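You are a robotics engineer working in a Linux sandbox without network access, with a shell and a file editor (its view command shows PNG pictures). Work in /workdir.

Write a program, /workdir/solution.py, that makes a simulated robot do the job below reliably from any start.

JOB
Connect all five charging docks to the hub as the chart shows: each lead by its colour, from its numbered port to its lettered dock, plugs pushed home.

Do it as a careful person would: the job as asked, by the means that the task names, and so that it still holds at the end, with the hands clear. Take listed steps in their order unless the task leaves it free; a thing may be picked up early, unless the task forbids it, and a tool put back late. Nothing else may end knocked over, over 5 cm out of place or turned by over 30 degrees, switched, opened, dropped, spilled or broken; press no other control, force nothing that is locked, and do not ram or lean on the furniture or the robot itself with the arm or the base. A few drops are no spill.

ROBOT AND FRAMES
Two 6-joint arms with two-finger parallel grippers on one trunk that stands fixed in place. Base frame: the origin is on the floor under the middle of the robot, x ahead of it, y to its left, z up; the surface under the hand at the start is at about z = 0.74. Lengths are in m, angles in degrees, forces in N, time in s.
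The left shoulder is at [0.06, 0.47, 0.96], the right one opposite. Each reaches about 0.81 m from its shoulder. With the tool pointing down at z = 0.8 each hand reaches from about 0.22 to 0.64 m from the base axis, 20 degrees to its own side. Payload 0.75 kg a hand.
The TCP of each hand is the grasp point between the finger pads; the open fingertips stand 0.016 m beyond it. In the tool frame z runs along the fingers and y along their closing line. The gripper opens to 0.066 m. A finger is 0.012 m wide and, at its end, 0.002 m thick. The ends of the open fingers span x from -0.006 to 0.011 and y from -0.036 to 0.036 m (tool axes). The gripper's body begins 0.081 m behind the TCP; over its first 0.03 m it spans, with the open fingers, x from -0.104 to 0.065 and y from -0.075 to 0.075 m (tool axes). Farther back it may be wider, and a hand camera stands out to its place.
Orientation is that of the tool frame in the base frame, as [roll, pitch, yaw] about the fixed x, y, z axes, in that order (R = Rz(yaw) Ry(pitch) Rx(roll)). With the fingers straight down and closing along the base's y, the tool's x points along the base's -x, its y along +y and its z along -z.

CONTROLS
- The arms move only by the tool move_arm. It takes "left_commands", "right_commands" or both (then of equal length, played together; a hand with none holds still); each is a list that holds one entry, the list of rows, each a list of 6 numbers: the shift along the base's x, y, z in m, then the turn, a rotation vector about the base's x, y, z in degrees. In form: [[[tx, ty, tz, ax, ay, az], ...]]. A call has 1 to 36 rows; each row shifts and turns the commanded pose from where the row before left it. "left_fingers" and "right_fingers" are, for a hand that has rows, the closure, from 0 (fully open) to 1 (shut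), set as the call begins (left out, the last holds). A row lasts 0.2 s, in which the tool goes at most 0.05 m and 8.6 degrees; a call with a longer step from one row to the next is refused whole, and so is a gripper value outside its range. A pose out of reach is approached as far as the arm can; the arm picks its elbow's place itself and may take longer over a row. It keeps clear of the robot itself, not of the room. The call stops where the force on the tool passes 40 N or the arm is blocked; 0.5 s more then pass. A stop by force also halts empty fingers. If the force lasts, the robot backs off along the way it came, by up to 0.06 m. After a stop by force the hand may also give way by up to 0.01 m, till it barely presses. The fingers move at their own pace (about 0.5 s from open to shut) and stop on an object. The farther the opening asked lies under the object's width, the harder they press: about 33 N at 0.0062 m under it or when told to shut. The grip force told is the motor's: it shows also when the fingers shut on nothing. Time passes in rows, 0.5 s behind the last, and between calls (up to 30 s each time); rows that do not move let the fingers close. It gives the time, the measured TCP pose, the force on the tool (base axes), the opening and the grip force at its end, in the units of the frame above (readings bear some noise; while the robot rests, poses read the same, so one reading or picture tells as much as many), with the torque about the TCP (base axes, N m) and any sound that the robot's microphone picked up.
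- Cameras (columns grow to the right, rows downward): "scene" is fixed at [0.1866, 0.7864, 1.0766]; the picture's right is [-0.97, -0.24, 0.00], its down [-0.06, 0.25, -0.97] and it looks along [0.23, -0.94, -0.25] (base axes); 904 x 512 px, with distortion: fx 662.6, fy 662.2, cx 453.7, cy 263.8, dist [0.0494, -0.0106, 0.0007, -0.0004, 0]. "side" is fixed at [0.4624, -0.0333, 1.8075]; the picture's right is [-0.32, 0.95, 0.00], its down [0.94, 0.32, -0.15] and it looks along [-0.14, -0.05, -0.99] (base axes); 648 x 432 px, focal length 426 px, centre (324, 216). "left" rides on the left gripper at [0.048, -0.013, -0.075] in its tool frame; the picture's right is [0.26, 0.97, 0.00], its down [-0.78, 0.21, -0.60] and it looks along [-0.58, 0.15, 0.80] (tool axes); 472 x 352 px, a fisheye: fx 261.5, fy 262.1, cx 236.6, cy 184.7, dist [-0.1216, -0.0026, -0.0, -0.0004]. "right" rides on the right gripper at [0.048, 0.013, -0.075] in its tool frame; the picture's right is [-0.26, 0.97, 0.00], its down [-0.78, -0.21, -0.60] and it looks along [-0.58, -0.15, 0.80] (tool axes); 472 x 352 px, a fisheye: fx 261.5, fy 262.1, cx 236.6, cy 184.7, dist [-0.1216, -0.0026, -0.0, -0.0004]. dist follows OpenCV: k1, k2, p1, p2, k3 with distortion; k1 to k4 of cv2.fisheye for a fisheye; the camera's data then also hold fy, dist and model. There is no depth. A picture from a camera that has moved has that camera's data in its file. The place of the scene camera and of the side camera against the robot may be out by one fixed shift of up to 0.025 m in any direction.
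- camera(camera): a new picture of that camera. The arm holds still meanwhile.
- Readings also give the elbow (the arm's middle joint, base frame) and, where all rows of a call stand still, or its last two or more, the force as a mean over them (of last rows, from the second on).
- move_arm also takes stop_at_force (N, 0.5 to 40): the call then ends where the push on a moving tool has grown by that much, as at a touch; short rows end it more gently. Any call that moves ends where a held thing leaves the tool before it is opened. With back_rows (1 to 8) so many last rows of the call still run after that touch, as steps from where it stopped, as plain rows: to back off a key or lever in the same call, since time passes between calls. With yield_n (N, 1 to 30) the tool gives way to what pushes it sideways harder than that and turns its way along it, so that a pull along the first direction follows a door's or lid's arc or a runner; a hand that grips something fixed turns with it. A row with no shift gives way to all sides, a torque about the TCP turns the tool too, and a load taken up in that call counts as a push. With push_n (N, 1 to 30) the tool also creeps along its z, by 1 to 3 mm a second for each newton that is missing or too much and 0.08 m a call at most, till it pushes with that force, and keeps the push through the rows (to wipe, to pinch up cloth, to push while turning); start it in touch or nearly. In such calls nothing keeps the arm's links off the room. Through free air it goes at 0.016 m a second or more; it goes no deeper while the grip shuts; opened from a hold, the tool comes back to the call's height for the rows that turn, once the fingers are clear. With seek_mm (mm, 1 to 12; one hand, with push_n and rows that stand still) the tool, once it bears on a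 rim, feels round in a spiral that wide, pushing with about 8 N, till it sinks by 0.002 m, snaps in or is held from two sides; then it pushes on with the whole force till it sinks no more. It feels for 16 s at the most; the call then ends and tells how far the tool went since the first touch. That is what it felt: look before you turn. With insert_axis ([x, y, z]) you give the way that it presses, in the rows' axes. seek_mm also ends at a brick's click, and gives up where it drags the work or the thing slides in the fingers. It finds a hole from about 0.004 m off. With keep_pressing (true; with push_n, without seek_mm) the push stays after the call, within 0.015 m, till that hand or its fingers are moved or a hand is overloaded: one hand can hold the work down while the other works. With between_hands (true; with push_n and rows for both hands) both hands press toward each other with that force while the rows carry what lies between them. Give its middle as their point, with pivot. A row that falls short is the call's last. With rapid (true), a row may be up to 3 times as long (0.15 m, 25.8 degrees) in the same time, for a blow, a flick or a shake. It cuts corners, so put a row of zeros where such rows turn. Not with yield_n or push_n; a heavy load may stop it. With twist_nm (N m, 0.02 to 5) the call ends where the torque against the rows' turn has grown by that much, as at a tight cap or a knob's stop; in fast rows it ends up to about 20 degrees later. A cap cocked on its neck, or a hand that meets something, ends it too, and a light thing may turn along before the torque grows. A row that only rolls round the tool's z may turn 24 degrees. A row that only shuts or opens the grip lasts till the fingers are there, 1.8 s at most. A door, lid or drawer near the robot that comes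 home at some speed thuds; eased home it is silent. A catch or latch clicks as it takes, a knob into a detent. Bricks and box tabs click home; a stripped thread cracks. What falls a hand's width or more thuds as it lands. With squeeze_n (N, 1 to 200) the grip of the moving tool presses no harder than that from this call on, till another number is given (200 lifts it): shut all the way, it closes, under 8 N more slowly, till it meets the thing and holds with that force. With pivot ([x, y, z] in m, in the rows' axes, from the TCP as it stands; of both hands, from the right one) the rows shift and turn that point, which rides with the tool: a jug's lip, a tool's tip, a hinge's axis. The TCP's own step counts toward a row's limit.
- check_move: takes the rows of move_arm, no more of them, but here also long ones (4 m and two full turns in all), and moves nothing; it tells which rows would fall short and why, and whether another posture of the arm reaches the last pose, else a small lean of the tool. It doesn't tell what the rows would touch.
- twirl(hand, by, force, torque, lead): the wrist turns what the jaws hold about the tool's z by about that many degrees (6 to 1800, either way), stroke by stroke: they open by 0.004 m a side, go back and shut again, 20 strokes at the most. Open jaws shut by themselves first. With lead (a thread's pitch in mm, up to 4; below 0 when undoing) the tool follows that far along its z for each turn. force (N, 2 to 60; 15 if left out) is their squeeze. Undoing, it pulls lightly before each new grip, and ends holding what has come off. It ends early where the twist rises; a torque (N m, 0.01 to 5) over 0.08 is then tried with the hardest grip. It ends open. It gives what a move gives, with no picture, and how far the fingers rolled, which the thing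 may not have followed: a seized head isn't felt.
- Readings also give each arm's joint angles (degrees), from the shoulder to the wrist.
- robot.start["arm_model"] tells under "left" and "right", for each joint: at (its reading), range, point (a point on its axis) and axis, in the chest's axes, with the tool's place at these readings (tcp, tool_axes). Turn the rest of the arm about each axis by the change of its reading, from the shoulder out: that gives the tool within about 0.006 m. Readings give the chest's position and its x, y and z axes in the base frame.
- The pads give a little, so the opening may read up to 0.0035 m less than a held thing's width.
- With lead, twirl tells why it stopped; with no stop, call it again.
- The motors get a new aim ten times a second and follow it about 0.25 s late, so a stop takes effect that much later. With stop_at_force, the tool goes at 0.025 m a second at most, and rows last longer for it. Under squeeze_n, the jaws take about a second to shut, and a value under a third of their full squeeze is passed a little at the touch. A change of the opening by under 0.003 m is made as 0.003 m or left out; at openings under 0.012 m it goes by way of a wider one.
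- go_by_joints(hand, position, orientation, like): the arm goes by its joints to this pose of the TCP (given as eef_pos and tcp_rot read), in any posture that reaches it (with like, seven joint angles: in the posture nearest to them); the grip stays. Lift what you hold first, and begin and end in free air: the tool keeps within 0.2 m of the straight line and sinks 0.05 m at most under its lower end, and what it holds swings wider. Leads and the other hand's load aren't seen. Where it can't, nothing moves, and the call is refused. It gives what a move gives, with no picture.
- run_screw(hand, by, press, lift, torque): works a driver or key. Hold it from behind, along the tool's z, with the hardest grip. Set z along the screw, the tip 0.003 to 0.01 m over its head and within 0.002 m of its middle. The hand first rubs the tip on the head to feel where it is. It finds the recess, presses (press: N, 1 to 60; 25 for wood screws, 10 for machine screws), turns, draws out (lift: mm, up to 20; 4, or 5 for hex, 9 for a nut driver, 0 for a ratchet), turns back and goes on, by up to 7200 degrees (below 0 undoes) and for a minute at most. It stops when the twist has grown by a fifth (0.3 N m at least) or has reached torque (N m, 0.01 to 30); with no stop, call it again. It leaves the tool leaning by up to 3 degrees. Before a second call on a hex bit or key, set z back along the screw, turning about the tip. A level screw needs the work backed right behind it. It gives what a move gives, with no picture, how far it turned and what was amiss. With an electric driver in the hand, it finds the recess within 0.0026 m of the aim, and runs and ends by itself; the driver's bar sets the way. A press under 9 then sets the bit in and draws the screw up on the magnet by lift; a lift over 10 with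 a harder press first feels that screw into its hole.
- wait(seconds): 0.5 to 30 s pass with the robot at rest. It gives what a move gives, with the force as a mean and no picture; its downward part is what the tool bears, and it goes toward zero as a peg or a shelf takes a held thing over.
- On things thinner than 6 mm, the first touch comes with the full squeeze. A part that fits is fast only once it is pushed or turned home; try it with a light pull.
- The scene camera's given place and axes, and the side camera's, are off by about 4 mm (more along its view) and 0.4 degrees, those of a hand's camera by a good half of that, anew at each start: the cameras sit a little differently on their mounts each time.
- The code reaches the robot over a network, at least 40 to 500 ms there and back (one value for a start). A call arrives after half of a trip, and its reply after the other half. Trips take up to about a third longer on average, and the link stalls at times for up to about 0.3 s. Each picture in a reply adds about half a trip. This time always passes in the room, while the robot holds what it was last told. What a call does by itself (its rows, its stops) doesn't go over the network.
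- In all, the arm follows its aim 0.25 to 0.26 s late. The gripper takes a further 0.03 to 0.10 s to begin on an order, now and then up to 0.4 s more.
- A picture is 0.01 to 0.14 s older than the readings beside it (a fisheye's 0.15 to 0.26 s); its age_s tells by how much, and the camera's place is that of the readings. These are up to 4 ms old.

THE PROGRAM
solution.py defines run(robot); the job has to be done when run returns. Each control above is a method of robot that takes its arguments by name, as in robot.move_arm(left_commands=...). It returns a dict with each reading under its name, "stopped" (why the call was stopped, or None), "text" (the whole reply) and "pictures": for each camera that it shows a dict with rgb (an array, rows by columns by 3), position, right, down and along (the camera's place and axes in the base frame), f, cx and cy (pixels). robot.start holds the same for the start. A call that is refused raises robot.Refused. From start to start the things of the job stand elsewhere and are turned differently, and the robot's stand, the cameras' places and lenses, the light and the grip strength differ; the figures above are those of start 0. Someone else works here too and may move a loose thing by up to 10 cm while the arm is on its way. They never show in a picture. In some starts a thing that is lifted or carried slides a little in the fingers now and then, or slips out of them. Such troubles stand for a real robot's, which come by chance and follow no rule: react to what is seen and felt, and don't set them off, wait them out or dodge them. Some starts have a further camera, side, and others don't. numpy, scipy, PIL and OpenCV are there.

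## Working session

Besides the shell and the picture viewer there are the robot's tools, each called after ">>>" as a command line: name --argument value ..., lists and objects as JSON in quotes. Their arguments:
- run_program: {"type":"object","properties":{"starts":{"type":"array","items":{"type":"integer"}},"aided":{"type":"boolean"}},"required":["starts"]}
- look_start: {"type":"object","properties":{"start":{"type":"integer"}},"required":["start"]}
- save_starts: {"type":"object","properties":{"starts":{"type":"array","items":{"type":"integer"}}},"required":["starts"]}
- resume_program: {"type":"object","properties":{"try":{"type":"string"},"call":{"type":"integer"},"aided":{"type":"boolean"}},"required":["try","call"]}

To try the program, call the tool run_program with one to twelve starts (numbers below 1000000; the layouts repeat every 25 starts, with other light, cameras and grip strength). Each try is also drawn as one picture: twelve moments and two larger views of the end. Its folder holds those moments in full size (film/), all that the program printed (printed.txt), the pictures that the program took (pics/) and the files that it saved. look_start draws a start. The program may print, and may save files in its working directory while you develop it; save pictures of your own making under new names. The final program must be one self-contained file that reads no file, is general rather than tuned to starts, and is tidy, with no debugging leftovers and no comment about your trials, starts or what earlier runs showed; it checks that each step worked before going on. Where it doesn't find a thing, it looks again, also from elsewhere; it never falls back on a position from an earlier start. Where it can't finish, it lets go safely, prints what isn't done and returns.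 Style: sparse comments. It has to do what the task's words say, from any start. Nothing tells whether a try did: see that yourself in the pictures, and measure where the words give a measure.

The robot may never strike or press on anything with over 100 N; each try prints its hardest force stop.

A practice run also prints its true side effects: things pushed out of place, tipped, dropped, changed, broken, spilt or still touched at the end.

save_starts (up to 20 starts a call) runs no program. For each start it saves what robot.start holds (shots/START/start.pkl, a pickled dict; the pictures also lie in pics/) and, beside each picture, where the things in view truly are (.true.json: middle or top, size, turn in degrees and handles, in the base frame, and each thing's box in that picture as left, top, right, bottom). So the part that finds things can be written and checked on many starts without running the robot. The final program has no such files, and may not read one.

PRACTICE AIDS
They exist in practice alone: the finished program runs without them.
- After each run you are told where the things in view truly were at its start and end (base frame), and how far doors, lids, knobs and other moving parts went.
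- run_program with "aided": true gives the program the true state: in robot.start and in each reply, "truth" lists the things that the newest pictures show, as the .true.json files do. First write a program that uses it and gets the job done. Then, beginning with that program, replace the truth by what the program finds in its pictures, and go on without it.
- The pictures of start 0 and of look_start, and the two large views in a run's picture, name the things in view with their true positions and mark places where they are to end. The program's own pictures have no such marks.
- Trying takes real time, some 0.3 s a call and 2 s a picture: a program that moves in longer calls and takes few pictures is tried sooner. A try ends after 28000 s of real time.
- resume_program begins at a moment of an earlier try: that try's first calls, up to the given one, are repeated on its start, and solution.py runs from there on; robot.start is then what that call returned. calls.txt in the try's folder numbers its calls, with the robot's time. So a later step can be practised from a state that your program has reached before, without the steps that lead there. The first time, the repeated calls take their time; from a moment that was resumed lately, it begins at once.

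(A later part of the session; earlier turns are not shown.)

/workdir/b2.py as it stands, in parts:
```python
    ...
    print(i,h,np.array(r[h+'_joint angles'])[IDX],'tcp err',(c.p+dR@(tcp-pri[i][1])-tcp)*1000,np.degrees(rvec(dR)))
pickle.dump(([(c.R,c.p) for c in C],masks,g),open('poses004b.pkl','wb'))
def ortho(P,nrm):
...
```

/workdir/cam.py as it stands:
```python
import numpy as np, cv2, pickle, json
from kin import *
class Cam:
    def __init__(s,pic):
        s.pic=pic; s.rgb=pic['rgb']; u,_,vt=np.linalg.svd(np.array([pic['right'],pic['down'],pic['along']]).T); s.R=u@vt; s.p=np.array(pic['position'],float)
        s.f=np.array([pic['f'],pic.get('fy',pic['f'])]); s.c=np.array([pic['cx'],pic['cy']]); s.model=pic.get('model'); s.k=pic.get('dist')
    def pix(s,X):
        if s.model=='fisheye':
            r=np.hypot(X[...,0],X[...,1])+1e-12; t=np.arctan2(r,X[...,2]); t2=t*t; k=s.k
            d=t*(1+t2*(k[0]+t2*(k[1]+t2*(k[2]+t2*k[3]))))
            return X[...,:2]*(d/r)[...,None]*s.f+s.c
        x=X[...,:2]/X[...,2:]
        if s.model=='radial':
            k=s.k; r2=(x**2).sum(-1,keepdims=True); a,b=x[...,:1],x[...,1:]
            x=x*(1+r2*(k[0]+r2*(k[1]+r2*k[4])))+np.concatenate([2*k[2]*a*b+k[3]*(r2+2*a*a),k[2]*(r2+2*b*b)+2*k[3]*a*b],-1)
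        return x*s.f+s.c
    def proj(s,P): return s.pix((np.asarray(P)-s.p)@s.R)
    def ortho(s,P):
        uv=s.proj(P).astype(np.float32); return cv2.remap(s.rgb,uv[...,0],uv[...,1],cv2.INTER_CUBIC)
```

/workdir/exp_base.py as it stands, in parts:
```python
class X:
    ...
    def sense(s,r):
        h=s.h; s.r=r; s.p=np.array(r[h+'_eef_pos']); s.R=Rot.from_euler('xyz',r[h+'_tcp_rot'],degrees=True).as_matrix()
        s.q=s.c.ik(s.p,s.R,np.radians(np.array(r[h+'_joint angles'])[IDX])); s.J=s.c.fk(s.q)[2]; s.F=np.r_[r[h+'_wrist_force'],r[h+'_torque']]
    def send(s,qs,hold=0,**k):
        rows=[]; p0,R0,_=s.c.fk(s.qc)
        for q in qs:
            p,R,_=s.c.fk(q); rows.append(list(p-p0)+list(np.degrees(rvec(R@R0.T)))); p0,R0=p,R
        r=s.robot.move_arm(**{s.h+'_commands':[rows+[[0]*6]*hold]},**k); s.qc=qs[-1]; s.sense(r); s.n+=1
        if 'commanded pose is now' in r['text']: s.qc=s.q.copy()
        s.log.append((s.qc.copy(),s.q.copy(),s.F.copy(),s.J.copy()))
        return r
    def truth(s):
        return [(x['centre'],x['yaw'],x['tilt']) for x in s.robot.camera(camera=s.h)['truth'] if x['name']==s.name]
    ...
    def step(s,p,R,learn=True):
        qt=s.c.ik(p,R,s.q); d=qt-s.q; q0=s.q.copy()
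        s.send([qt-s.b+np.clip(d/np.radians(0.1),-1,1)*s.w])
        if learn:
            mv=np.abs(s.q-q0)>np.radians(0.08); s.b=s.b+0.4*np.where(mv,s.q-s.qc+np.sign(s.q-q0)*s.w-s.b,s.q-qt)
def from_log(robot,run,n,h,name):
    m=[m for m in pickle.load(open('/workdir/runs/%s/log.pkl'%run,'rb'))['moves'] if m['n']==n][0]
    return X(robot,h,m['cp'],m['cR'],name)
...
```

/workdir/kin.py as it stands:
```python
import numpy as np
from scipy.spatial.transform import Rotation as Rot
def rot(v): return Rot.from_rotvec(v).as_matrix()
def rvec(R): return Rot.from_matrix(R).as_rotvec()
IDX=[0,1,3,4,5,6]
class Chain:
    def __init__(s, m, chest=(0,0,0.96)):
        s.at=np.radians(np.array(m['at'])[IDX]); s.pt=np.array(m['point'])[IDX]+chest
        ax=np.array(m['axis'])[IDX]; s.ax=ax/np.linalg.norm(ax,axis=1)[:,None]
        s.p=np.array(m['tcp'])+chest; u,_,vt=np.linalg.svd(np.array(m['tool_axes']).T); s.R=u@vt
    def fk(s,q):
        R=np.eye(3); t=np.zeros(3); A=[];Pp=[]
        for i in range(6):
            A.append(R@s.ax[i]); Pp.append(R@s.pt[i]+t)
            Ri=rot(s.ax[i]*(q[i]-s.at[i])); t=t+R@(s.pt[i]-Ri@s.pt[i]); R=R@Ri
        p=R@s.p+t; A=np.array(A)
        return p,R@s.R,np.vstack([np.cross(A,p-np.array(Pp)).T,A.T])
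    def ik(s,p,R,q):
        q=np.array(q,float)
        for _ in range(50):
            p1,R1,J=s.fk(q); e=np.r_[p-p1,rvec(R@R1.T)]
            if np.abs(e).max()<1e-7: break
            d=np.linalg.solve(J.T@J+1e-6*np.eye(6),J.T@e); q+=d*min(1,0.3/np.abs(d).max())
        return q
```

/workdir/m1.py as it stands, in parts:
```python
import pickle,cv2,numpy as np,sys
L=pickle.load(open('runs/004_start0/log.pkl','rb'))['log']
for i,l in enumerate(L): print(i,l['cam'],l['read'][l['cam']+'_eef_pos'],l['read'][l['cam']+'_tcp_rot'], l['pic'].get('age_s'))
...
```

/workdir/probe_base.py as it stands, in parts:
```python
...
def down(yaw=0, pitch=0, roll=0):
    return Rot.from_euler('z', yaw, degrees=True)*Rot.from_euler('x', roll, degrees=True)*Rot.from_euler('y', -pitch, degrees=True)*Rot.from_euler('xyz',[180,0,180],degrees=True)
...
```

View /workdir/v/b.png

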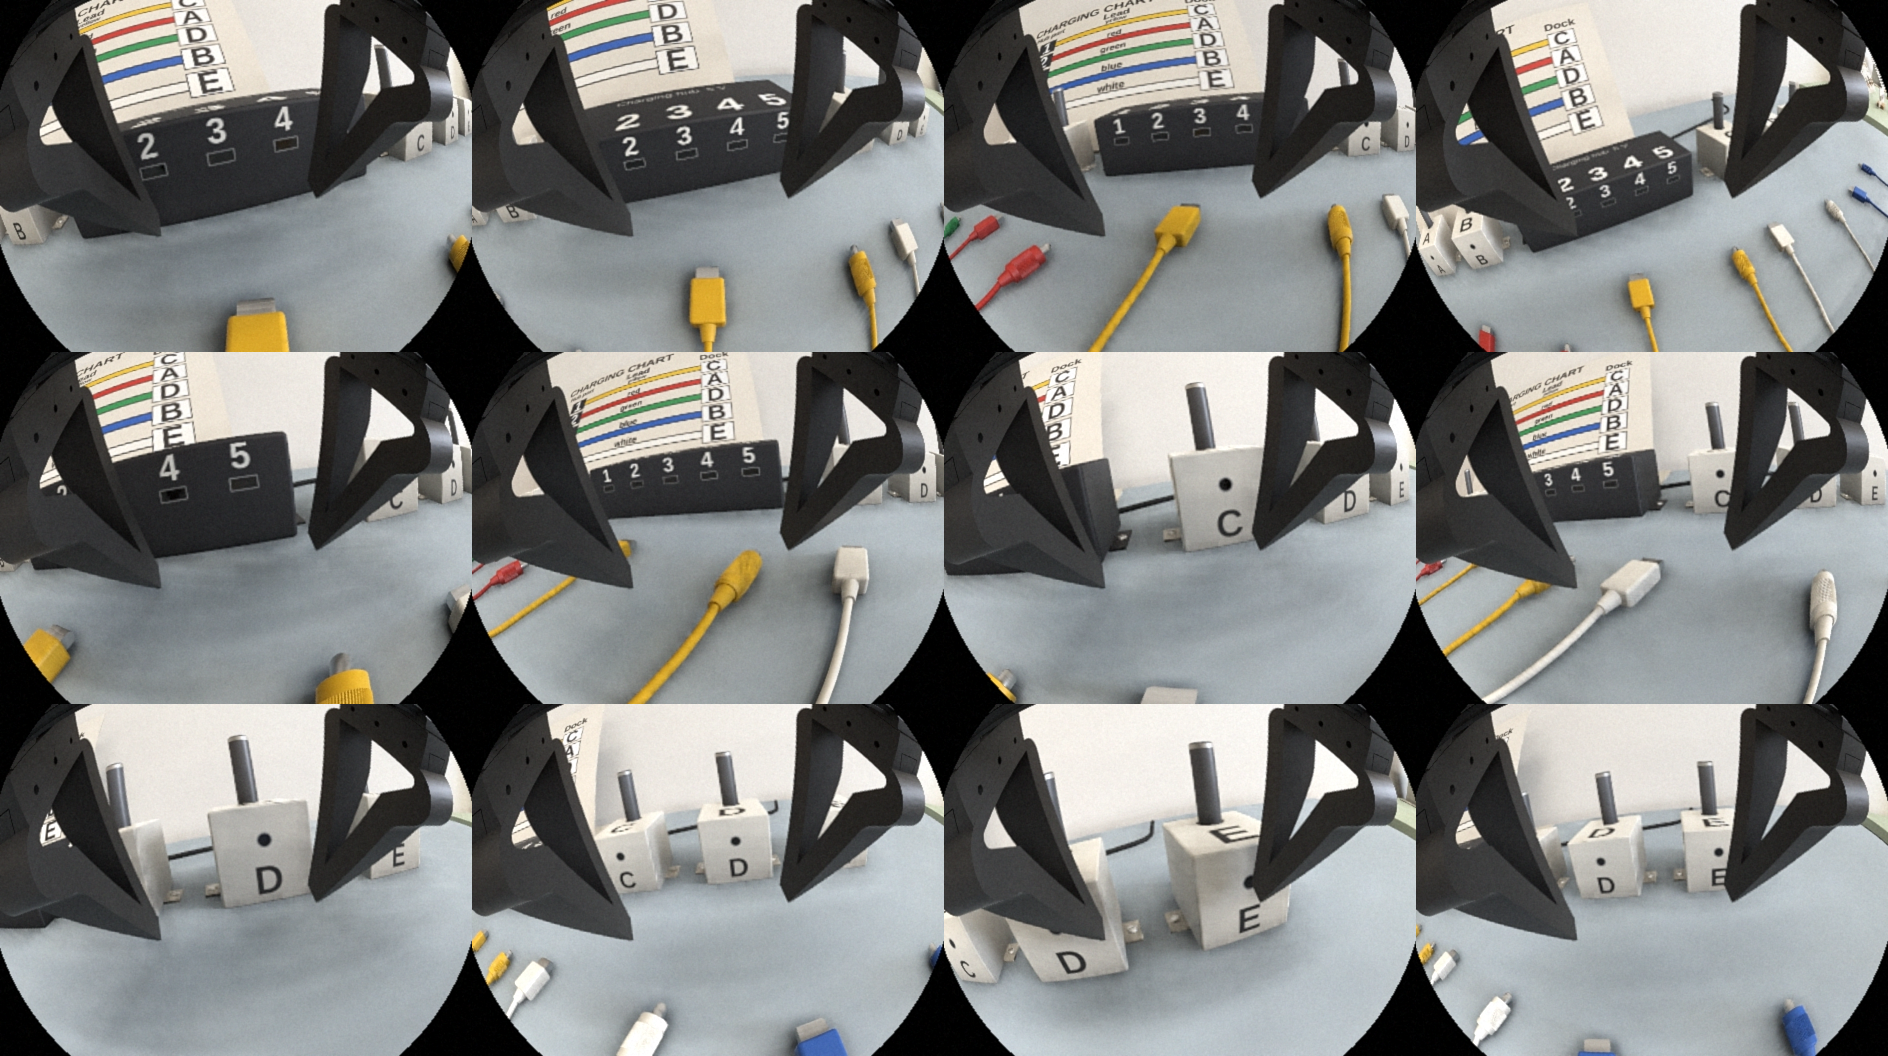

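View /workdir/v/c.png

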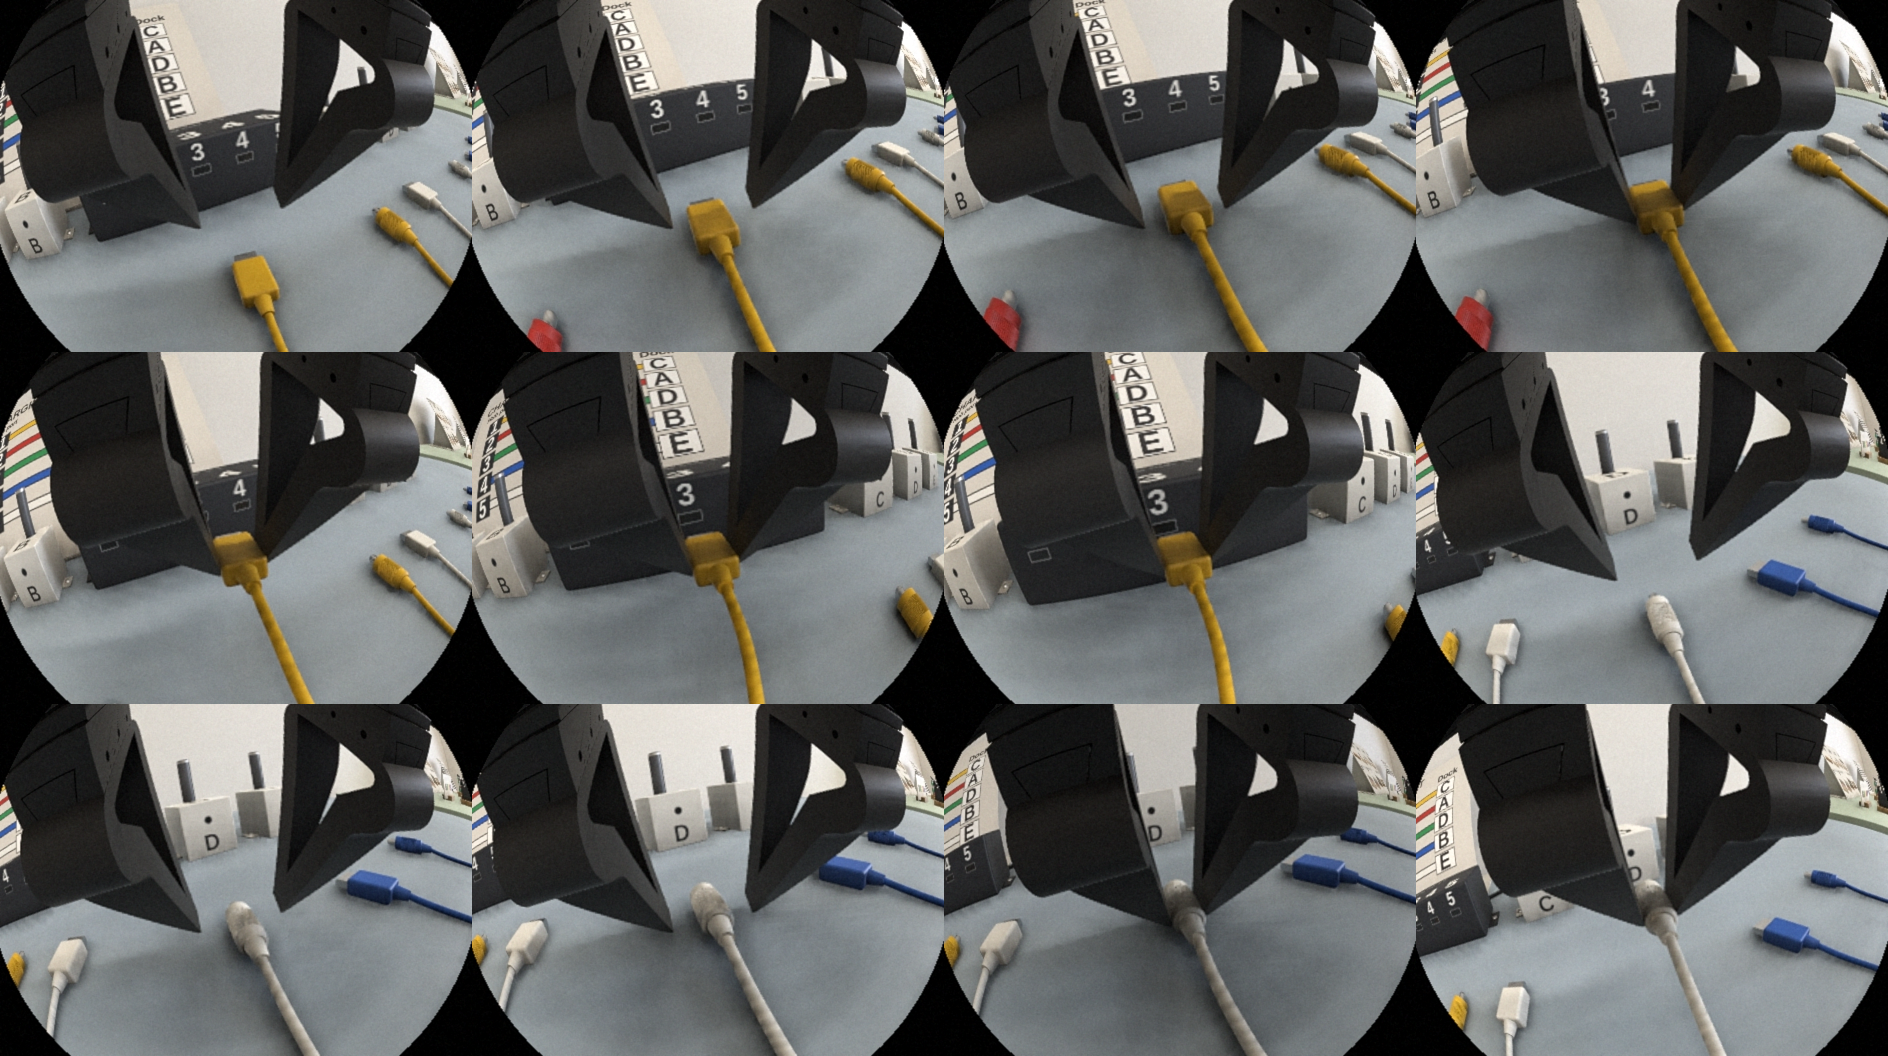

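```bash
cd /workdir; cat > e1.py <<'E'
def run(robot):
    x=from_log(robot,'005_start0',49,'right','yellow flat plug'); R=down(0.5,35).as_matrix(); ref=np.array([0.4977,-0.0564,0.7875])
    K=np.degrees(1)*np.array([1.25,3.5,3.5,1.2,4,1.0])
    def sh(tag): print(tag,((x.p-ref)*1000).round(1),'F',x.F[:3],x.r['stopped'] or '',[l for l in x.r['text'].split('\n') if not l.startswith(('left','right','chest','time'))] or '')
    def push(F,o):
        qt=x.c.ik(np.r_[x.p[0],(ref+o)[1:]],R,x.q); dq=x.J.T@np.r_[F,0,0,0]/K; dirn=np.sign(np.linalg.solve(x.J,[1,0,0,0,0,0]))
        q=qt-x.b+dq+dirn*x.w; x.send([x.qc+(q-x.qc)*t for t in (.5,1)],hold=2); sh('   push'+str(F))
    def near(o):
        for d in (-10,-8,-6,-4,-2.5,-1): x.step(ref+o+[d/1000,0,0],R)
        sh('off'+str(o*1000))
        x.step(ref+o+[0.001,0,0],R,False)
    for o in ([0,3,0],[0,-3,0],[0,0,3],[0,0,-3],[0,2,0],[0,-2,0],[0,0,2],[0,0,-2],[0,1,0],[0,0,-1]):
        o=np.array(o)/1000; near(o); push([5,0,0],o); push([9,0,0],o); print('   ',x.truth())
        x.step(ref+o+[-0.002,0,0],R,False); x.step(ref+o+[-0.007,0,0],R,False); x.step(ref+o+[-0.012,0,0],R,False)
    o=np.array([0,0.003,0.002]); near(o); push([5,0,0],o)
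    x.send([],hold=0) if False else None
    r=robot.move_arm(right_commands=[[[0]*6]*2],push_n=18,seek_mm=6,insert_axis=[1,0,0]); x.sense(r); sh('seek'); print(r['time'],x.truth())
E
cat kin.py probe_base.py exp_base.py e1.py > solution.py
```

```text
(no output)
```

>>> resume_program --try "005_start0" --call 49 --aided true

```text
start 0: the program ran to its end; ended at 195 s after 140 calls; force stops 0; side effects: dw yellow usb is still touched; picture: runs/009_start0/film.png
truly, at the start (base frame, m): red lead middle [0.288, 0.118, 0.742]; red flat plug middle [0.413, 0.122, 0.745], turned -109.0 degrees; red round plug middle [0.383, 0.037, 0.746], turned -109.0 degrees; blue lead middle [0.261, -0.404, 0.742]; blue flat plug middle [0.369, -0.341, 0.745], turned -81.0 degrees; blue round plug middle [0.384, -0.43, 0.746], turned -81.0 degrees; yellow lead middle [0.306, -0.061, 0.742]; yellow flat plug middle [0.43, -0.044, 0.745], turned -103.0 degrees; yellow round plug middle [0.409, -0.132, 0.746], turned -104.0 degrees; green lead middle [0.273, 0.232, 0.742]; green flat plug middle [0.386, 0.288, 0.745], turned -85.0 degrees; green round plug middle [0.394, 0.198, 0.746], turned -85.0 degrees; white lead middle [0.285, -0.197, 0.742]; white flat plug middle [0.41, -0.184, 0.745], turned -105.0 degrees; white round plug middle [0.387, -0.271, 0.746], turned -105.0 degrees; docked battery middle [0.572, -0.225, 0.805], turned -90.0 degrees
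truly, at the end (base frame, m): red lead middle [0.288, 0.118, 0.742]; red flat plug middle [0.413, 0.122, 0.745], turned -109.0 degrees; red round plug middle [0.383, 0.037, 0.746], turned -109.0 degrees; blue lead middle [0.261, -0.404, 0.742]; blue flat plug middle [0.369, -0.341, 0.745], turned -81.0 degrees; blue round plug middle [0.384, -0.43, 0.746], turned -81.0 degrees; yellow lead middle [0.352, -0.051, 0.749]; yellow flat plug middle [0.502, -0.05, 0.772], turned -89.0 degrees; yellow round plug middle [0.409, -0.133, 0.746], turned -103.0 degrees; green lead middle [0.273, 0.232, 0.742]; green flat plug middle [0.386, 0.288, 0.745], turned -85.0 degrees; green round plug middle [0.394, 0.198, 0.746], turned -85.0 degrees; white lead middle [0.285, -0.197, 0.742]; white flat plug middle [0.41, -0.184, 0.745], turned -105.0 degrees; white round plug middle [0.387, -0.271, 0.746], turned -105.0 degrees; docked battery middle [0.572, 0.11, 0.805], turned -90.0 degrees
off[0. 3. 0.] [-2.5  3.4 -0.7] F [-4.1 -4.4  2.1]  
   push[5, 0, 0] [-0.7  3.9 -1.8] F [-6.7  0.2 -0.3]  
   push[9, 0, 0] [-0.6  3.8 -1.8] F [-11.9  -2.   -0.4]  
    [([0.501, -0.052, 0.771], -90.0, 90)]
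off[ 0. -3.  0.] [-0.8 -1.3  1.4] F [-1.2 -1.5  1.1]  
   push[5, 0, 0] [ 0.1 -0.9  1.5] F [-8.5 -2.4  0.2]  
   push[9, 0, 0] [ 0.9 -0.6  1.3] F [-12.2  -2.5   0.7]  
    [([0.503, -0.056, 0.774], -90.0, 90)]
off[0. 0. 3.] [-1.7  0.9  2.5] F [-3.7 -3.6  1.1]  
   push[5, 0, 0] [1.  0.5 1.9] F [-3.   3.   0.6]  
   push[9, 0, 0] [ 1.9 -0.3  1.6] F [-10.3  -0.8   0. ]  
    [([0.504, -0.055, 0.774], -90.0, 89)]
off[ 0.  0. -3.] [-1.5  0.3 -2.8] F [-4.8 -5.1  1.9]  
   push[5, 0, 0] [-0.8  1.3 -4.9] F [-8.6 -2.7 -0.1]  
   push[9, 0, 0] [-0.8  1.4 -5. ] F [-11.2   0.9   1.8]  
    [([0.501, -0.054, 0.768], -90.0, 90)]
off[0. 2. 0.] [-0.7  2.4  0.2] F [-4.5 -3.6  2.3]  
   push[5, 0, 0] [-0.6  2.7 -0.4] F [-7.7 -0.9  1.2]  
   push[9, 0, 0] [-0.6  2.8 -0.4] F [-12.   -0.4   1.8]  
    [([0.502, -0.053, 0.772], -89.0, 89)]
off[ 0. -2.  0.] [-0.8 -2.6  0. ] F [-4.4 -4.8  1.7]  
   push[5, 0, 0] [-0.7 -2.2 -0.4] F [-9.8 -3.9  2.6]  
   push[9, 0, 0] [-0.7 -2.1 -0.4] F [-14.5  -2.9   0. ]  
    [([0.501, -0.057, 0.772], -90.0, 90)]
off[0. 0. 2.] [-1.   1.3  2.6] F [ 1.3  2.9 -0.2]  
   push[5, 0, 0] [ 0.7 -0.5  2.1] F [-6.9 -2.  -0.7]  
   push[9, 0, 0] [ 3.1 -0.1  1.8] F [-9.5 -0.1  0.8]  
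    [([0.505, -0.055, 0.774], -90.0, 89)]
off[ 0.  0. -2.] [-1.   1.2 -0.6] F [-4.1 -5.   2.1]  
   push[5, 0, 0] [-0.7  2.2 -1.3] F [-6.3  2.9  2. ]  
   push[9, 0, 0] [-0.7  2.2 -1.4] F [-12.2  -1.8   1.1]  
    [([0.501, -0.053, 0.771], -90.0, 89)]
off[0. 1. 0.] [-1.5  1.5 -1. ] F [-2.4 -2.9  0.6]  
   push[5, 0, 0] [-0.5  1.4 -0.5] F [-7.3 -0.8  2.7]  
   push[9, 0, 0] [-0.5  1.5 -0.5] F [-13.8  -3.6  -0.1]  
    [([0.501, -0.054, 0.772], -90.0, 89)]
off[ 0.  0. -1.] [-1.3 -0.5 -0.8] F [-4.5 -5.6  1.7]  
   push[5, 0, 0] [-0.7  0.4 -2.9] F [-6.9  0.9 -0.5]  
   push[9, 0, 0] [-0.6  0.3 -2.9] F [-11.9  -1.1  -0.7]  
    [([0.501, -0.055, 0.77], -89.0, 89)]
off[0. 3. 2.] [-0.9  3.5  2.8] F [-4.2 -4.7  1. ]  
   push[5, 0, 0] [-0.7  4.3  1.7] F [-8.7 -2.6  1.6]  
seek [-0.4  5.4 -0.5] F [-13.1  -3.7   5.9]  ['the right tool went since the first touch: [0.0, 0.0012, -0.0021]']
194.8 [([0.502, -0.05, 0.772], -89.0, 89)]
```

```bash
cd /workdir; cat > e2.py <<'E'
def run(robot):
    st=robot.start; A={}
    for h in ('left','right'):
        A[h]=X(robot,h,np.array(st[h+'_eef_pos']),Rot.from_euler('xyz',st[h+'_tcp_rot'],degrees=True).as_matrix(),'')
    log=[]; rng=np.random.default_rng(1)
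    def both(T,tag,hold=0):
        kw={}; n=1
        for h,x in A.items():
            p0,R0,_=x.c.fk(x.qc); p,R,_=x.c.fk(T[h]); n=max(n,int(np.ceil(np.linalg.norm(p-p0)/0.03)),int(np.ceil(np.linalg.norm(rvec(R@R0.T))/0.1)))
        for h,x in A.items():
            p0,R0,_=x.c.fk(x.qc); p,R,_=x.c.fk(T[h]); kw[h+'_commands']=[[list((p-p0)/n)+list(np.degrees(rvec(R@R0.T))/n)]*n+[[0]*6]*hold]
        r=robot.move_arm(**kw)
        for h,x in A.items():
            q0=x.q.copy(); x.qc=T[h]; x.sense(r); log.append(dict(h=h,tag=tag,qc=x.qc.copy(),q=x.q.copy(),q0=q0,F=x.F.copy(),J=x.J.copy(),R=x.R.copy(),t=r['time'],n=n))
        if r['stopped']: print(r['stopped'])
    for h,x in A.items(): log.append(dict(h=h,tag='init',qc=x.qc.copy(),q=x.q.copy(),q0=x.q,F=x.F.copy(),J=x.J.copy(),R=x.R.copy(),t=0,n=0))
    both({h:x.c.ik(np.array([0.38,0.2*(1 if h=='left' else -1),1.0]),down(0,10).as_matrix(),x.qc) for h,x in A.items()},'big')
    for (px,py,pz,yaw,th) in ((0.45,0.12,0.83,0,25),(0.46,0.33,0.83,0,20),(0.36,0.16,0.81,25,25)):
        S={'left':1,'right':-1}
        def T(d): return {h:x.c.ik(np.array([px,py*S[h],pz])+d*np.array([1,S[h],1]),down(yaw*S[h],th).as_matrix(),x.qc) for h,x in A.items()}
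        both(T(np.zeros(3)),'big')
        for k in range(3): both(T(np.zeros(3)),'same',hold=(0,0,5)[k])
        for k in range(8): both(T(np.array([0.002*(k+1),0,0])),'fwd')
        base=T(np.zeros(3))
        for k in range(14):
            d=np.radians(rng.choice([-1,1],6)*rng.uniform(0.3,1.3,6)); both({h:base[h]+d for h in A},'rnd')
    pickle.dump(dict(log=log,arm=st['arm_model']),open('log.pkl','wb'))
E
cat kin.py probe_base.py exp_base.py e2.py > solution.py
```

```text
(no output)
```

>>> run_program --starts '[1,2]' --aided true

```text
start 1: the program ran to its end; ended at 102 s after 79 calls; force stops 0; side effects: none; picture: runs/010_start1/film.png
truly, at the start (base frame, m): red lead middle [0.353, 0.127, 0.743]; red flat plug middle [0.474, 0.134, 0.745], turned -111.0 degrees; red round plug middle [0.454, 0.045, 0.746], turned -108.0 degrees; blue lead middle [0.326, -0.411, 0.742]; blue flat plug middle [0.451, -0.407, 0.745], turned -109.0 degrees; blue round plug middle [0.422, -0.492, 0.746], turned -109.0 degrees; yellow lead middle [0.345, 0.017, 0.742]; yellow flat plug middle [0.47, -0.004, 0.745], turned -122.0 degrees; yellow round plug middle [0.422, -0.08, 0.746], turned -122.0 degrees; green lead middle [0.311, 0.236, 0.742]; green flat plug middle [0.435, 0.222, 0.745], turned -118.0 degrees; green round plug middle [0.391, 0.136, 0.746], turned -118.0 degrees; white lead middle [0.276, -0.253, 0.742]; white flat plug middle [0.395, -0.214, 0.745], turned -93.0 degrees; white round plug middle [0.391, -0.304, 0.746], turned -93.0 degrees; docked battery middle [0.572, -0.225, 0.805], turned -90.0 degrees
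truly, at the end (base frame, m): red lead middle [0.353, 0.127, 0.743]; red flat plug middle [0.474, 0.134, 0.745], turned -111.0 degrees; red round plug middle [0.454, 0.045, 0.746], turned -108.0 degrees; blue lead middle [0.326, -0.411, 0.742]; blue flat plug middle [0.451, -0.407, 0.745], turned -109.0 degrees; blue round plug middle [0.422, -0.492, 0.746], turned -109.0 degrees; yellow lead middle [0.345, 0.017, 0.742]; yellow flat plug middle [0.47, -0.004, 0.745], turned -122.0 degrees; yellow round plug middle [0.422, -0.08, 0.746], turned -122.0 degrees; green lead middle [0.311, 0.236, 0.742]; green flat plug middle [0.435, 0.222, 0.745], turned -118.0 degrees; green round plug middle [0.391, 0.136, 0.746], turned -118.0 degrees; white lead middle [0.276, -0.253, 0.742]; white flat plug middle [0.395, -0.214, 0.745], turned -93.0 degrees; white round plug middle [0.391, -0.304, 0.746], turned -93.0 degrees; docked battery middle [0.572, 0.2, 0.805], turned -90.0 degrees

start 2: the program ran to its end; ended at 74 s after 79 calls; force stops 0; side effects: none; picture: runs/010_start2/film.png
truly, at the start (base frame, m): red lead middle [0.305, 0.114, 0.742]; red flat plug middle [0.43, 0.119, 0.745], turned -109.0 degrees; red round plug middle [0.401, 0.034, 0.746], turned -109.0 degrees; blue lead middle [0.342, -0.426, 0.742]; blue flat plug middle [0.431, -0.338, 0.745], turned -67.0 degrees; blue round plug middle [0.467, -0.421, 0.746], turned -67.0 degrees; yellow lead middle [0.334, -0.073, 0.742]; yellow flat plug middle [0.444, -0.013, 0.745], turned -83.0 degrees; yellow round plug middle [0.455, -0.103, 0.746], turned -83.0 degrees; green lead middle [0.275, 0.259, 0.742]; green flat plug middle [0.397, 0.287, 0.745], turned -98.0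 degrees; green round plug middle [0.384, 0.198, 0.746], turned -98.0 degrees; white lead middle [0.332, -0.268, 0.742]; white flat plug middle [0.442, -0.207, 0.745], turned -82.0 degrees; white round plug middle [0.455, -0.296, 0.746], turned -82.0 degrees; docked battery middle [0.572, -0.175, 0.805], turned -90.0 degrees
truly, at the end (base frame, m): red lead middle [0.305, 0.114, 0.742]; red flat plug middle [0.43, 0.119, 0.745], turned -109.0 degrees; red round plug middle [0.401, 0.034, 0.746], turned -109.0 degrees; blue lead middle [0.342, -0.426, 0.742]; blue flat plug middle [0.431, -0.338, 0.745], turned -67.0 degrees; blue round plug middle [0.467, -0.421, 0.746], turned -67.0 degrees; yellow lead middle [0.334, -0.073, 0.742]; yellow flat plug middle [0.444, -0.013, 0.745], turned -83.0 degrees; yellow round plug middle [0.455, -0.103, 0.746], turned -83.0 degrees; green lead middle [0.275, 0.259, 0.742]; green flat plug middle [0.397, 0.287, 0.745], turned -98.0 degrees; green round plug middle [0.384, 0.198, 0.746], turned -98.0 degrees; white lead middle [0.332, -0.268, 0.742]; white flat plug middle [0.442, -0.207, 0.745], turned -82.0 degrees; white round plug middle [0.455, -0.296, 0.746], turned -82.0 degrees; docked battery middle [0.572, -0.175, 0.805], turned -90.0 degrees
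```

```bash
cd /workdir; cat > a1.py <<'E'
import pickle,numpy as np
np.set_printoptions(precision=2,suppress=True,linewidth=200)
for run in ('010_start1','010_start2'):
    L=pickle.load(open(f'runs/{run}/log.pkl','rb'))['log']
    for h in ('left','right'):
        l=[x for x in L if x['h']==h][2:]
        for k in range(3):
            g=l[26*k:26*k+26]; e=np.degrees([x['q']-x['qc'] for x in g]); tau=np.array([x['J'].T@x['F'] for x in g]); dq=np.degrees([x['q']-x['q0'] for x in g])
            out=[]
            for j in range(6):
                c=np.polyfit(e[:,j],tau[:,j],1); res=tau[:,j]-np.polyval(c,e[:,j]); mv=np.abs(dq[12:,j])>0.3
                A=np.c_[np.ones(mv.sum()),-np.sign(dq[12:,j][mv])]; cf=np.linalg.lstsq(A,e[12:,j][mv],rcond=None)[0]; r2=e[12:,j][mv]-A@cf
                out.append((c[0],res.std(),-c[1]/c[0],cf[0],cf[1],r2.std() if mv.any() else 0))
            o=np.array(out).T
            print(run[-1],h[0],k,'K',o[0],'res',o[1],'b',o[3],'w',o[4],'sd',o[5])
L=pickle.load(open('runs/010_start2/log.pkl','rb'))['log']
l=[x for x in L if x['h']=='right'][2:]
for x in l[:26]: print(x['tag'],np.degrees(x['q']-x['q0']),np.degrees(x['q']-x['qc']),x['J'].T@x['F'])
E
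python3 a1.py
```

```text
1 l 0 K [ 0.39  0.56  1.56 -0.17 -0.09  0.09] res [0.37 0.44 0.71 0.17 0.62 0.03] b [-0.19 -0.53  1.29  0.34 -0.63 -0.6 ] w [0.37 0.81 0.54 0.16 0.05 0.28] sd [0.08 0.2  0.31 0.17 0.24 0.24]
1 l 1 K [ 0.33  0.54  2.42 -0.04 -1.47  0.05] res [0.2  0.49 0.41 0.1  0.41 0.04] b [-0.39 -0.85  0.75  2.45  0.04 -2.54] w [0.33 0.65 0.32 0.25 0.02 0.19] sd [0.14 0.06 0.15 0.3  0.15 0.45]
1 l 2 K [-0.07  0.53  1.73 -0.09 -0.58  0.09] res [0.26 0.27 0.68 0.16 0.55 0.04] b [ 0.32 -0.99  1.29 -0.81 -0.08  0.59] w [0.26 0.64 0.46 0.13 0.05 0.25] sd [0.13 0.   0.23 0.23 0.16 0.3 ]
1 r 0 K [ 0.47  0.46  1.8  -0.01  1.34  0.03] res [0.42 0.48 0.86 0.13 0.54 0.03] b [ 0.09  0.31  0.92 -0.67 -0.57  0.58] w [0.21 0.7  0.35 0.16 0.11 0.33] sd [0.07 0.14 0.19 0.22 0.21 0.26]
1 r 1 K [ 0.29  0.68  1.65  0.04 -0.83  0.02] res [0.26 0.4  0.62 0.1  0.47 0.03] b [-0.19 -0.28  0.78  0.78 -0.32 -0.86] w [ 0.22  0.61  0.54  0.14  0.05 -0.06] sd [0.09 0.12 0.18 0.37 0.27 0.37]
1 r 2 K [0.1  0.47 2.56 0.51 0.63 0.04] res [0.35 0.34 0.48 0.13 0.6  0.04] b [ 0.22 -0.08  0.72 -0.9   0.23  0.6 ] w [0.19 0.65 0.41 0.14 0.07 0.  ] sd [0.1  0.11 0.09 0.19 0.16 0.2 ]
2 l 0 K [ 0.87  0.61  2.26 -0.07  0.08  0.04] res [0.4  0.41 0.51 0.14 0.64 0.04] b [-0.15 -0.37  1.69  0.19 -0.94 -0.31] w [0.24 0.79 0.43 0.12 0.02 0.15] sd [0.1  0.14 0.29 0.31 0.2  0.32]
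2 l 1 K [ 0.46  0.59  2.03 -0.06 -1.74  0.03] res [0.24 0.49 0.49 0.08 0.37 0.04] b [-0.59 -0.61  0.83  2.28 -0.07 -2.61] w [0.22 0.55 0.49 0.22 0.07 0.18] sd [0.11 0.13 0.11 0.25 0.13 0.27]
2 l 2 K [ 0.03  0.43  2.12  0.23 -0.67  0.05] res [0.29 0.37 0.56 0.19 0.57 0.04] b [ 0.22 -0.72  1.58 -0.9  -0.5   0.85] w [0.21 0.63 0.38 0.21 0.12 0.26] sd [0.1  0.03 0.13 0.2  0.17 0.23]
2 r 0 K [ 0.19  0.42  2.51  0.08 -0.27  0.08] res [0.29 0.34 0.57 0.14 0.56 0.03] b [ 0.03 -0.08  1.28 -0.26 -0.89  0.19] w [0.26 0.87 0.12 0.2  0.02 0.46] sd [0.06 0.18 0.15 0.27 0.16 0.23]
2 r 1 K [ 0.31  0.49  2.05 -0.03 -0.42  0.04] res [0.21 0.36 0.36 0.08 0.46 0.04] b [-0.4  -0.23  0.64  1.38 -0.22 -1.71] w [0.25 0.67 0.34 0.39 0.04 0.05] sd [0.09 0.12 0.18 0.2  0.29 0.3 ]
2 r 2 K [ 0.32  0.34  1.89 -0.02 -1.41  0.14] res [0.3  0.46 0.38 0.18 0.44 0.04] b [ 0.23 -0.03  1.11 -0.98 -0.21  0.81] w [0.26 0.62 0.47 0.11 0.02 0.19] sd [0.09 0.11 0.17 0.17 0.11 0.35]
big [  4.79  25.73  -0.61 -20.91 -30.47  21.77] [-0.44 -0.85  1.91  0.13 -0.71 -0.35] [-0.51  0.13  1.09 -0.01  0.73 -0.06]
same [ 0.01  0.2  -0.2  -0.09 -0.11 -0.11] [-0.44 -0.65  1.71  0.03 -0.82 -0.46] [-0.27  0.11  1.23  0.07  0.8  -0.04]
same [ 0.04  0.01  0.   -0.15 -0.03  0.15] [-0.4  -0.65  1.71 -0.12 -0.85 -0.31] [-0.19 -0.28  0.87  0.04  0.67 -0.02]
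same [ 0.02  0.03 -0.09  0.02  0.05 -0.02] [-0.39 -0.61  1.62 -0.09 -0.8  -0.33] [-0.3   0.38  1.32  0.1   0.77 -0.02]
fwd [ 0.02  0.19 -0.41 -0.08 -0.03  0.1 ] [-0.18 -0.63  1.6  -0.3  -0.91  0.1 ] [0.29 0.29 1.31 0.24 0.63 0.  ]
fwd [-0.    0.09 -0.12  0.02  0.02 -0.02] [ 0.   -0.75  1.88 -0.42 -0.98  0.4 ] [-0.49  0.47  1.51  0.08  0.84 -0.01]
fwd [-0.    0.19 -0.4   0.14  0.13 -0.08] [ 0.18 -0.78  1.88 -0.42 -0.94  0.64] [-0.12  0.29  1.43  0.2   0.77  0.03]
fwd [-0.12  0.2  -0.28  0.12 -0.05 -0.41] [ 0.24 -0.79  1.99 -0.43 -1.08  0.55] [-0.21  0.73  1.93  0.23  0.97  0.02]
fwd [-0.1   0.19 -0.46  0.17  0.21 -0.3 ] [ 0.33 -0.82  1.93 -0.4  -0.97  0.58] [-0.69 -0.12  1.07  0.    0.77  0.04]
fwd [-0.19  0.35 -0.65  0.2   0.19 -0.41] [ 0.32 -0.69  1.69 -0.34 -0.88  0.49] [0.21 0.44 1.85 0.29 0.98 0.  ]
fwd [-0.24  0.31 -0.44  0.26  0.06 -0.45] [ 0.25 -0.59  1.66 -0.22 -0.92  0.35] [-0.26  0.22  1.55  0.14  0.9   0.01]
fwd [-0.15  0.03  0.01  0.02 -0.09 -0.14] [ 0.28 -0.78  2.08 -0.34 -1.12  0.54] [-0.1   0.18  1.56  0.19  0.92  0.01]
rnd [-0.04  0.1   3.08 -0.2  -1.3   0.88] [ 0.04  0.43  1.22 -0.57 -0.94 -0.31] [ 0.71  0.13 -1.37 -0.14 -0.94 -0.11]
rnd [ 0.09 -1.56  0.14  0.37  1.36  1.12] [-0.49  0.57  1.49  0.18 -0.72 -0.74] [-0.23  0.64 -0.59 -0.16 -0.49 -0.06]
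rnd [ 1.46 -0.11  0.46 -2.54 -1.78  0.98] [-0.24  0.16  1.27 -0.35 -1.05  0.11] [ 0.03 -0.01 -1.07 -0.13 -0.62 -0.01]
rnd [ 0.11 -0.02  0.01  0.32  0.32  0.21] [-0.37 -0.23  1.63 -0.22 -0.83 -0.06] [0.19 0.33 0.69 0.12 0.24 0.  ]
rnd [-0.45  0.05 -0.05  1.57  1.13 -1.5 ] [ 0.36  0.34  1.36 -0.62 -1.17  0.8 ] [-0.13  0.51 -0.23 -0.01 -0.29  0.05]
rnd [ 0.07  0.6   0.05  0.19 -0.05  1.31] [-0.38 -1.12  1.57 -0.63 -1.16 -0.13] [-0.16 -0.33 -0.14 -0.14  0.03 -0.06]
rnd [-1.05 -0.39 -1.83 -0.97 -0.13 -0.02] [ 0.17  0.78  1.5   0.06 -0.5   0.  ] [-0.    1.12  0.35  0.12 -0.06  0.02]
rnd [ 0.3   0.55 -0.06  1.16  0.41 -1.06] [-0.17 -0.78  1.78 -0.62 -0.84  0.68] [-0.01  0.19  1.15  0.19  0.67  0.06]
rnd [ 0.07 -0.08  1.54 -1.84  0.72  0.79] [-0.29 -0.89  1.   -0.08 -0.86 -0.28] [-0.11 -0.69 -0.45 -0.12 -0.08 -0.04]
rnd [-0.12  0.04  0.04  1.08 -0.09 -0.81] [ 0.4   0.48  1.13 -0.59 -0.43  0.49] [ 0.45  0.77 -0.09  0.15 -0.35  0.05]
rnd [ 0.15 -0.04  0.13 -0.49 -0.21 -0.28] [-0.28 -0.48  1.66 -0.21 -0.9   0.27] [-0.3   0.34  0.68  0.09  0.31  0.05]
rnd [-0.25  0.21 -0.12  0.55 -1.49 -0.06] [ 0.33 -0.64  1.15 -0.71 -0.61  0.03] [-0.11 -0.65 -0.   -0.1   0.25 -0.07]
rnd [ 0.94 -0.01 -1.8  -0.66  0.29 -0.21] [-0.27 -0.27  1.52  0.28 -0.73  0.  ] [0.   0.71 1.71 0.31 0.82 0.07]
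rnd [-0.66 -0.4  -0.33  0.7   0.91  0.  ] [ 0.33  1.03  1.15 -0.68 -1.   -0.  ] [ 0.21  0.74 -0.16 -0.05 -0.38 -0.09]
```

```bash
cd /workdir; cat > a2.py <<'E'
import pickle,numpy as np
from kin import *
from scipy.optimize import least_squares
np.set_printoptions(precision=2,suppress=True,linewidth=200)
for run in ('010_start1','010_start2'):
    D=pickle.load(open(f'runs/{run}/log.pkl','rb')); L=D['log']
    for h in ('left','right'):
        l=[x for x in L if x['h']==h][2:]
        qc=np.array([x['qc'] for x in l]); q=np.array([x['q'] for x in l]); q0=np.array([x['q0'] for x in l]); J=np.array([x['J'] for x in l]); k=np.arange(78)//26
        Ji=np.linalg.inv(J); R=np.array([x['R'] for x in l]); tag=np.array([x['tag'] for x in l])
        W=np.array([1000]*3+[100]*3)
        def res(x,mode):
            w=np.radians(x[:6])
            if mode==0: b=np.radians(x[6:24].reshape(3,6))[k]
            else:
                tw=np.c_[np.tile(x[6:9]/1000,(78,1)),R@np.radians(x[9:12])]; b=np.einsum('nij,nj->ni',Ji,tw)
                b[:,1:3]+=np.radians(x[12:14]*J[:,2,1:3]/0.4); b[:,4]+=np.radians(x[14]*J[:,2,4]/0.1)
            return np.einsum('nij,nj->ni',J,q-np.clip(q0,qc+b-w,qc+b+w))*W
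        for mode in (0,1):
            x0=np.r_[0.25,0.68,0.4,0.15,0.04,0.2,np.degrees(np.array([(q-qc)[k==i].mean(0) for i in range(3)])).ravel() if mode==0 else np.zeros(9)]
            r=least_squares(lambda x:res(x,mode).ravel(),x0); e=res(r.x,mode)
            print(run[-1],h[0],mode,'w',r.x[:6],'sd',e.std(0),'fwd',e[tag=='fwd'].std(0)[:3],'big',np.abs(e[tag=='big']).max(0)[:3],r.x[6:] if mode else '')
        print('  autocorr',[np.corrcoef(e[1:,j],e[:-1,j])[0,1].round(2) for j in range(6)], 'corr',np.corrcoef(e.T)[[0,1,1,2],[4,3,5,4]])
E
python3 a2.py
```

```text
1 l 0 w [0.34 0.7  0.43 0.15 0.08 0.27] sd [0.73 0.75 0.84 0.26 0.21 0.3 ] fwd [0.55 0.53 0.36] big [0.91 2.56 1.87] 
1 l 1 w [0.35 0.71 0.42 0.16 0.09 0.29] sd [0.76 0.83 0.88 0.26 0.25 0.29] fwd [0.48 0.69 0.45] big [0.94 2.6  2.27] [-0.21 -0.72 10.7   1.28 -0.65 -0.07 -0.9  -0.53 -0.1 ]
  autocorr [np.float64(0.34), np.float64(0.09), np.float64(-0.07), np.float64(0.28), np.float64(0.09), np.float64(0.22)] corr [-0.36  0.25  0.45 -0.53]
1 r 0 w [0.29 0.66 0.42 0.1  0.08 0.25] sd [0.76 0.87 0.9  0.29 0.29 0.24] fwd [0.55 0.54 0.62] big [2.51 0.65 2.47] 
1 r 1 w [0.29 0.67 0.42 0.05 0.08 0.23] sd [0.79 0.89 0.93 0.29 0.29 0.24] fwd [0.53 0.7  0.65] big [2.73 0.81 2.55] [ 0.79  0.24  8.16 -0.68 -0.81  0.07 -1.07 -0.39 -0.  ]
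  autocorr [np.float64(0.31), np.float64(0.47), np.float64(0.23), np.float64(0.03), np.float64(0.33), np.float64(0.01)] corr [-0.21  0.53  0.25 -0.29]
2 l 0 w [0.24 0.67 0.5  0.19 0.07 0.31] sd [0.49 0.64 0.7  0.25 0.2  0.3 ] fwd [0.47 0.34 0.46] big [0.71 1.6  1.39] 
2 l 1 w [0.24 0.67 0.49 0.15 0.08 0.28] sd [0.53 0.68 0.86 0.25 0.23 0.31] fwd [0.52 0.34 0.75] big [0.74 1.42 2.28] [-1.83  1.73  7.63  0.99 -0.36 -0.09 -1.02 -0.17  0.11]
  autocorr [np.float64(0.21), np.float64(0.18), np.float64(0.28), np.float64(0.02), np.float64(0.26), np.float64(-0.07)] corr [-0.37  0.45  0.21 -0.18]
2 r 0 w [0.29 0.67 0.41 0.17 0.08 0.34] sd [0.68 0.64 0.79 0.25 0.23 0.31] fwd [0.61 0.42 0.55] big [1.66 1.77 0.66] 
2 r 1 w [0.29 0.66 0.42 0.22 0.08 0.34] sd [0.75 0.66 0.86 0.25 0.31 0.35] fwd [0.58 0.46 0.46] big [1.61 1.4  0.72] [-1.49 -1.59  4.83 -0.57 -0.55 -0.07 -0.9  -0.1   0.18]
  autocorr [np.float64(0.09), np.float64(0.29), np.float64(0.03), np.float64(0.29), np.float64(0.41), np.float64(0.24)] corr [-0.45  0.37  0.01 -0.03]
```

```bash
cd /workdir; cat > m2.py <<'E'
from cam import *
L=pickle.load(open('runs/004_start0/log.pkl','rb'))['log']
poses,_,g=pickle.load(open('poses004b.pkl','rb')); print({k:round(float(v),4) for k,v in g.items()})
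T={'yf':(0.43,-0.044,-13,.005),'yr':(0.409,-0.132,-14,.006),'wf':(0.41,-0.184,-15,.005),'wr':(0.387,-0.271,-15,.006),'bf':(0.369,-0.341,9,.005),'rf':(0.413,0.122,-19,.005),'rr':(0.383,0.037,-19,.006),'gr':(0.394,0.198,5,.006)}
out=[]
for k,(x,y,a,z) in T.items():
    a=np.radians(a); u=np.array([np.cos(a),np.sin(a),0]); v=np.array([-np.sin(a),np.cos(a),0]); c0=np.array([x,y+0.05,0.74+z]); best=[]
    for i,l in enumerate(L):
        c=Cam(l['pic']); c.R,c.p=poses[i]; d=c.p-c0; D=np.linalg.norm(d); uv=c.proj([c0+0.03*u,c0-0.03*u])
        if (np.linalg.norm(uv-c.c,axis=1)<235).all() and (uv[:,1]>3).all() and (uv[:,1]<150).all(): best.append((d[2]/D**2.2,i))
    i=max(best)[1]; c=Cam(L[i]['pic']); c.R,c.p=poses[i]
    S,Tt=np.meshgrid(np.arange(0.032,-0.036,-0.0001),np.arange(0.02,-0.02,-0.0001),indexing='ij')
    im=c.ortho(c0+S[...,None]*u+Tt[...,None]*v)[...,::-1].copy()
    for s in range(-30,31,10): cv2.line(im,(0,320-s*10),(30,320-s*10),(0,0,0)); cv2.putText(im,str(s),(0,316-s*10),0,0.4,(0,0,0))
    for s in (-10,0,10): cv2.line(im,(200+s*10,0),(200+s*10,30),(0,0,0))
    d=c.p-c0; print(k,i,(np.array([d@u,d@v,d[2]])*1000).round()); out.append(im)
cv2.imwrite('v/b.png',np.vstack([np.hstack(out[:4]),np.hstack(out[4:])]))
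E
python3 m2.py
```

```text
{'xf': 0.525, 'xb': 0.5883, 'w': 0.0257, 'h': 0.7902, 'hz': 0.7726, 'hr': 0.0029, 'hxf': 0.5257, 'hxb': 0.5998, 'hy': -0.0048, 'hw': 0.0972, 'hh': 0.7951, 'pz': 0.7721, 'py': -0.0048, 'pp': 0.0361, 'pw': 0.0069, 'ph': 0.0031, 'br': 0.007, 'dz': 0.74, 'hbz': 0.7398}
yf 22 [-74.  46. 121.]
yr 1 [-55.  83. 120.]
wf 5 [-52.  52. 101.]
wr 10 [-82.  21.  61.]
bf 15 [ 17.  76. 207.]
rf 27 [-60. -81.  91.]
rr 23 [-36. -65.  89.]
gr 26 [-33. -98. 127.]
```

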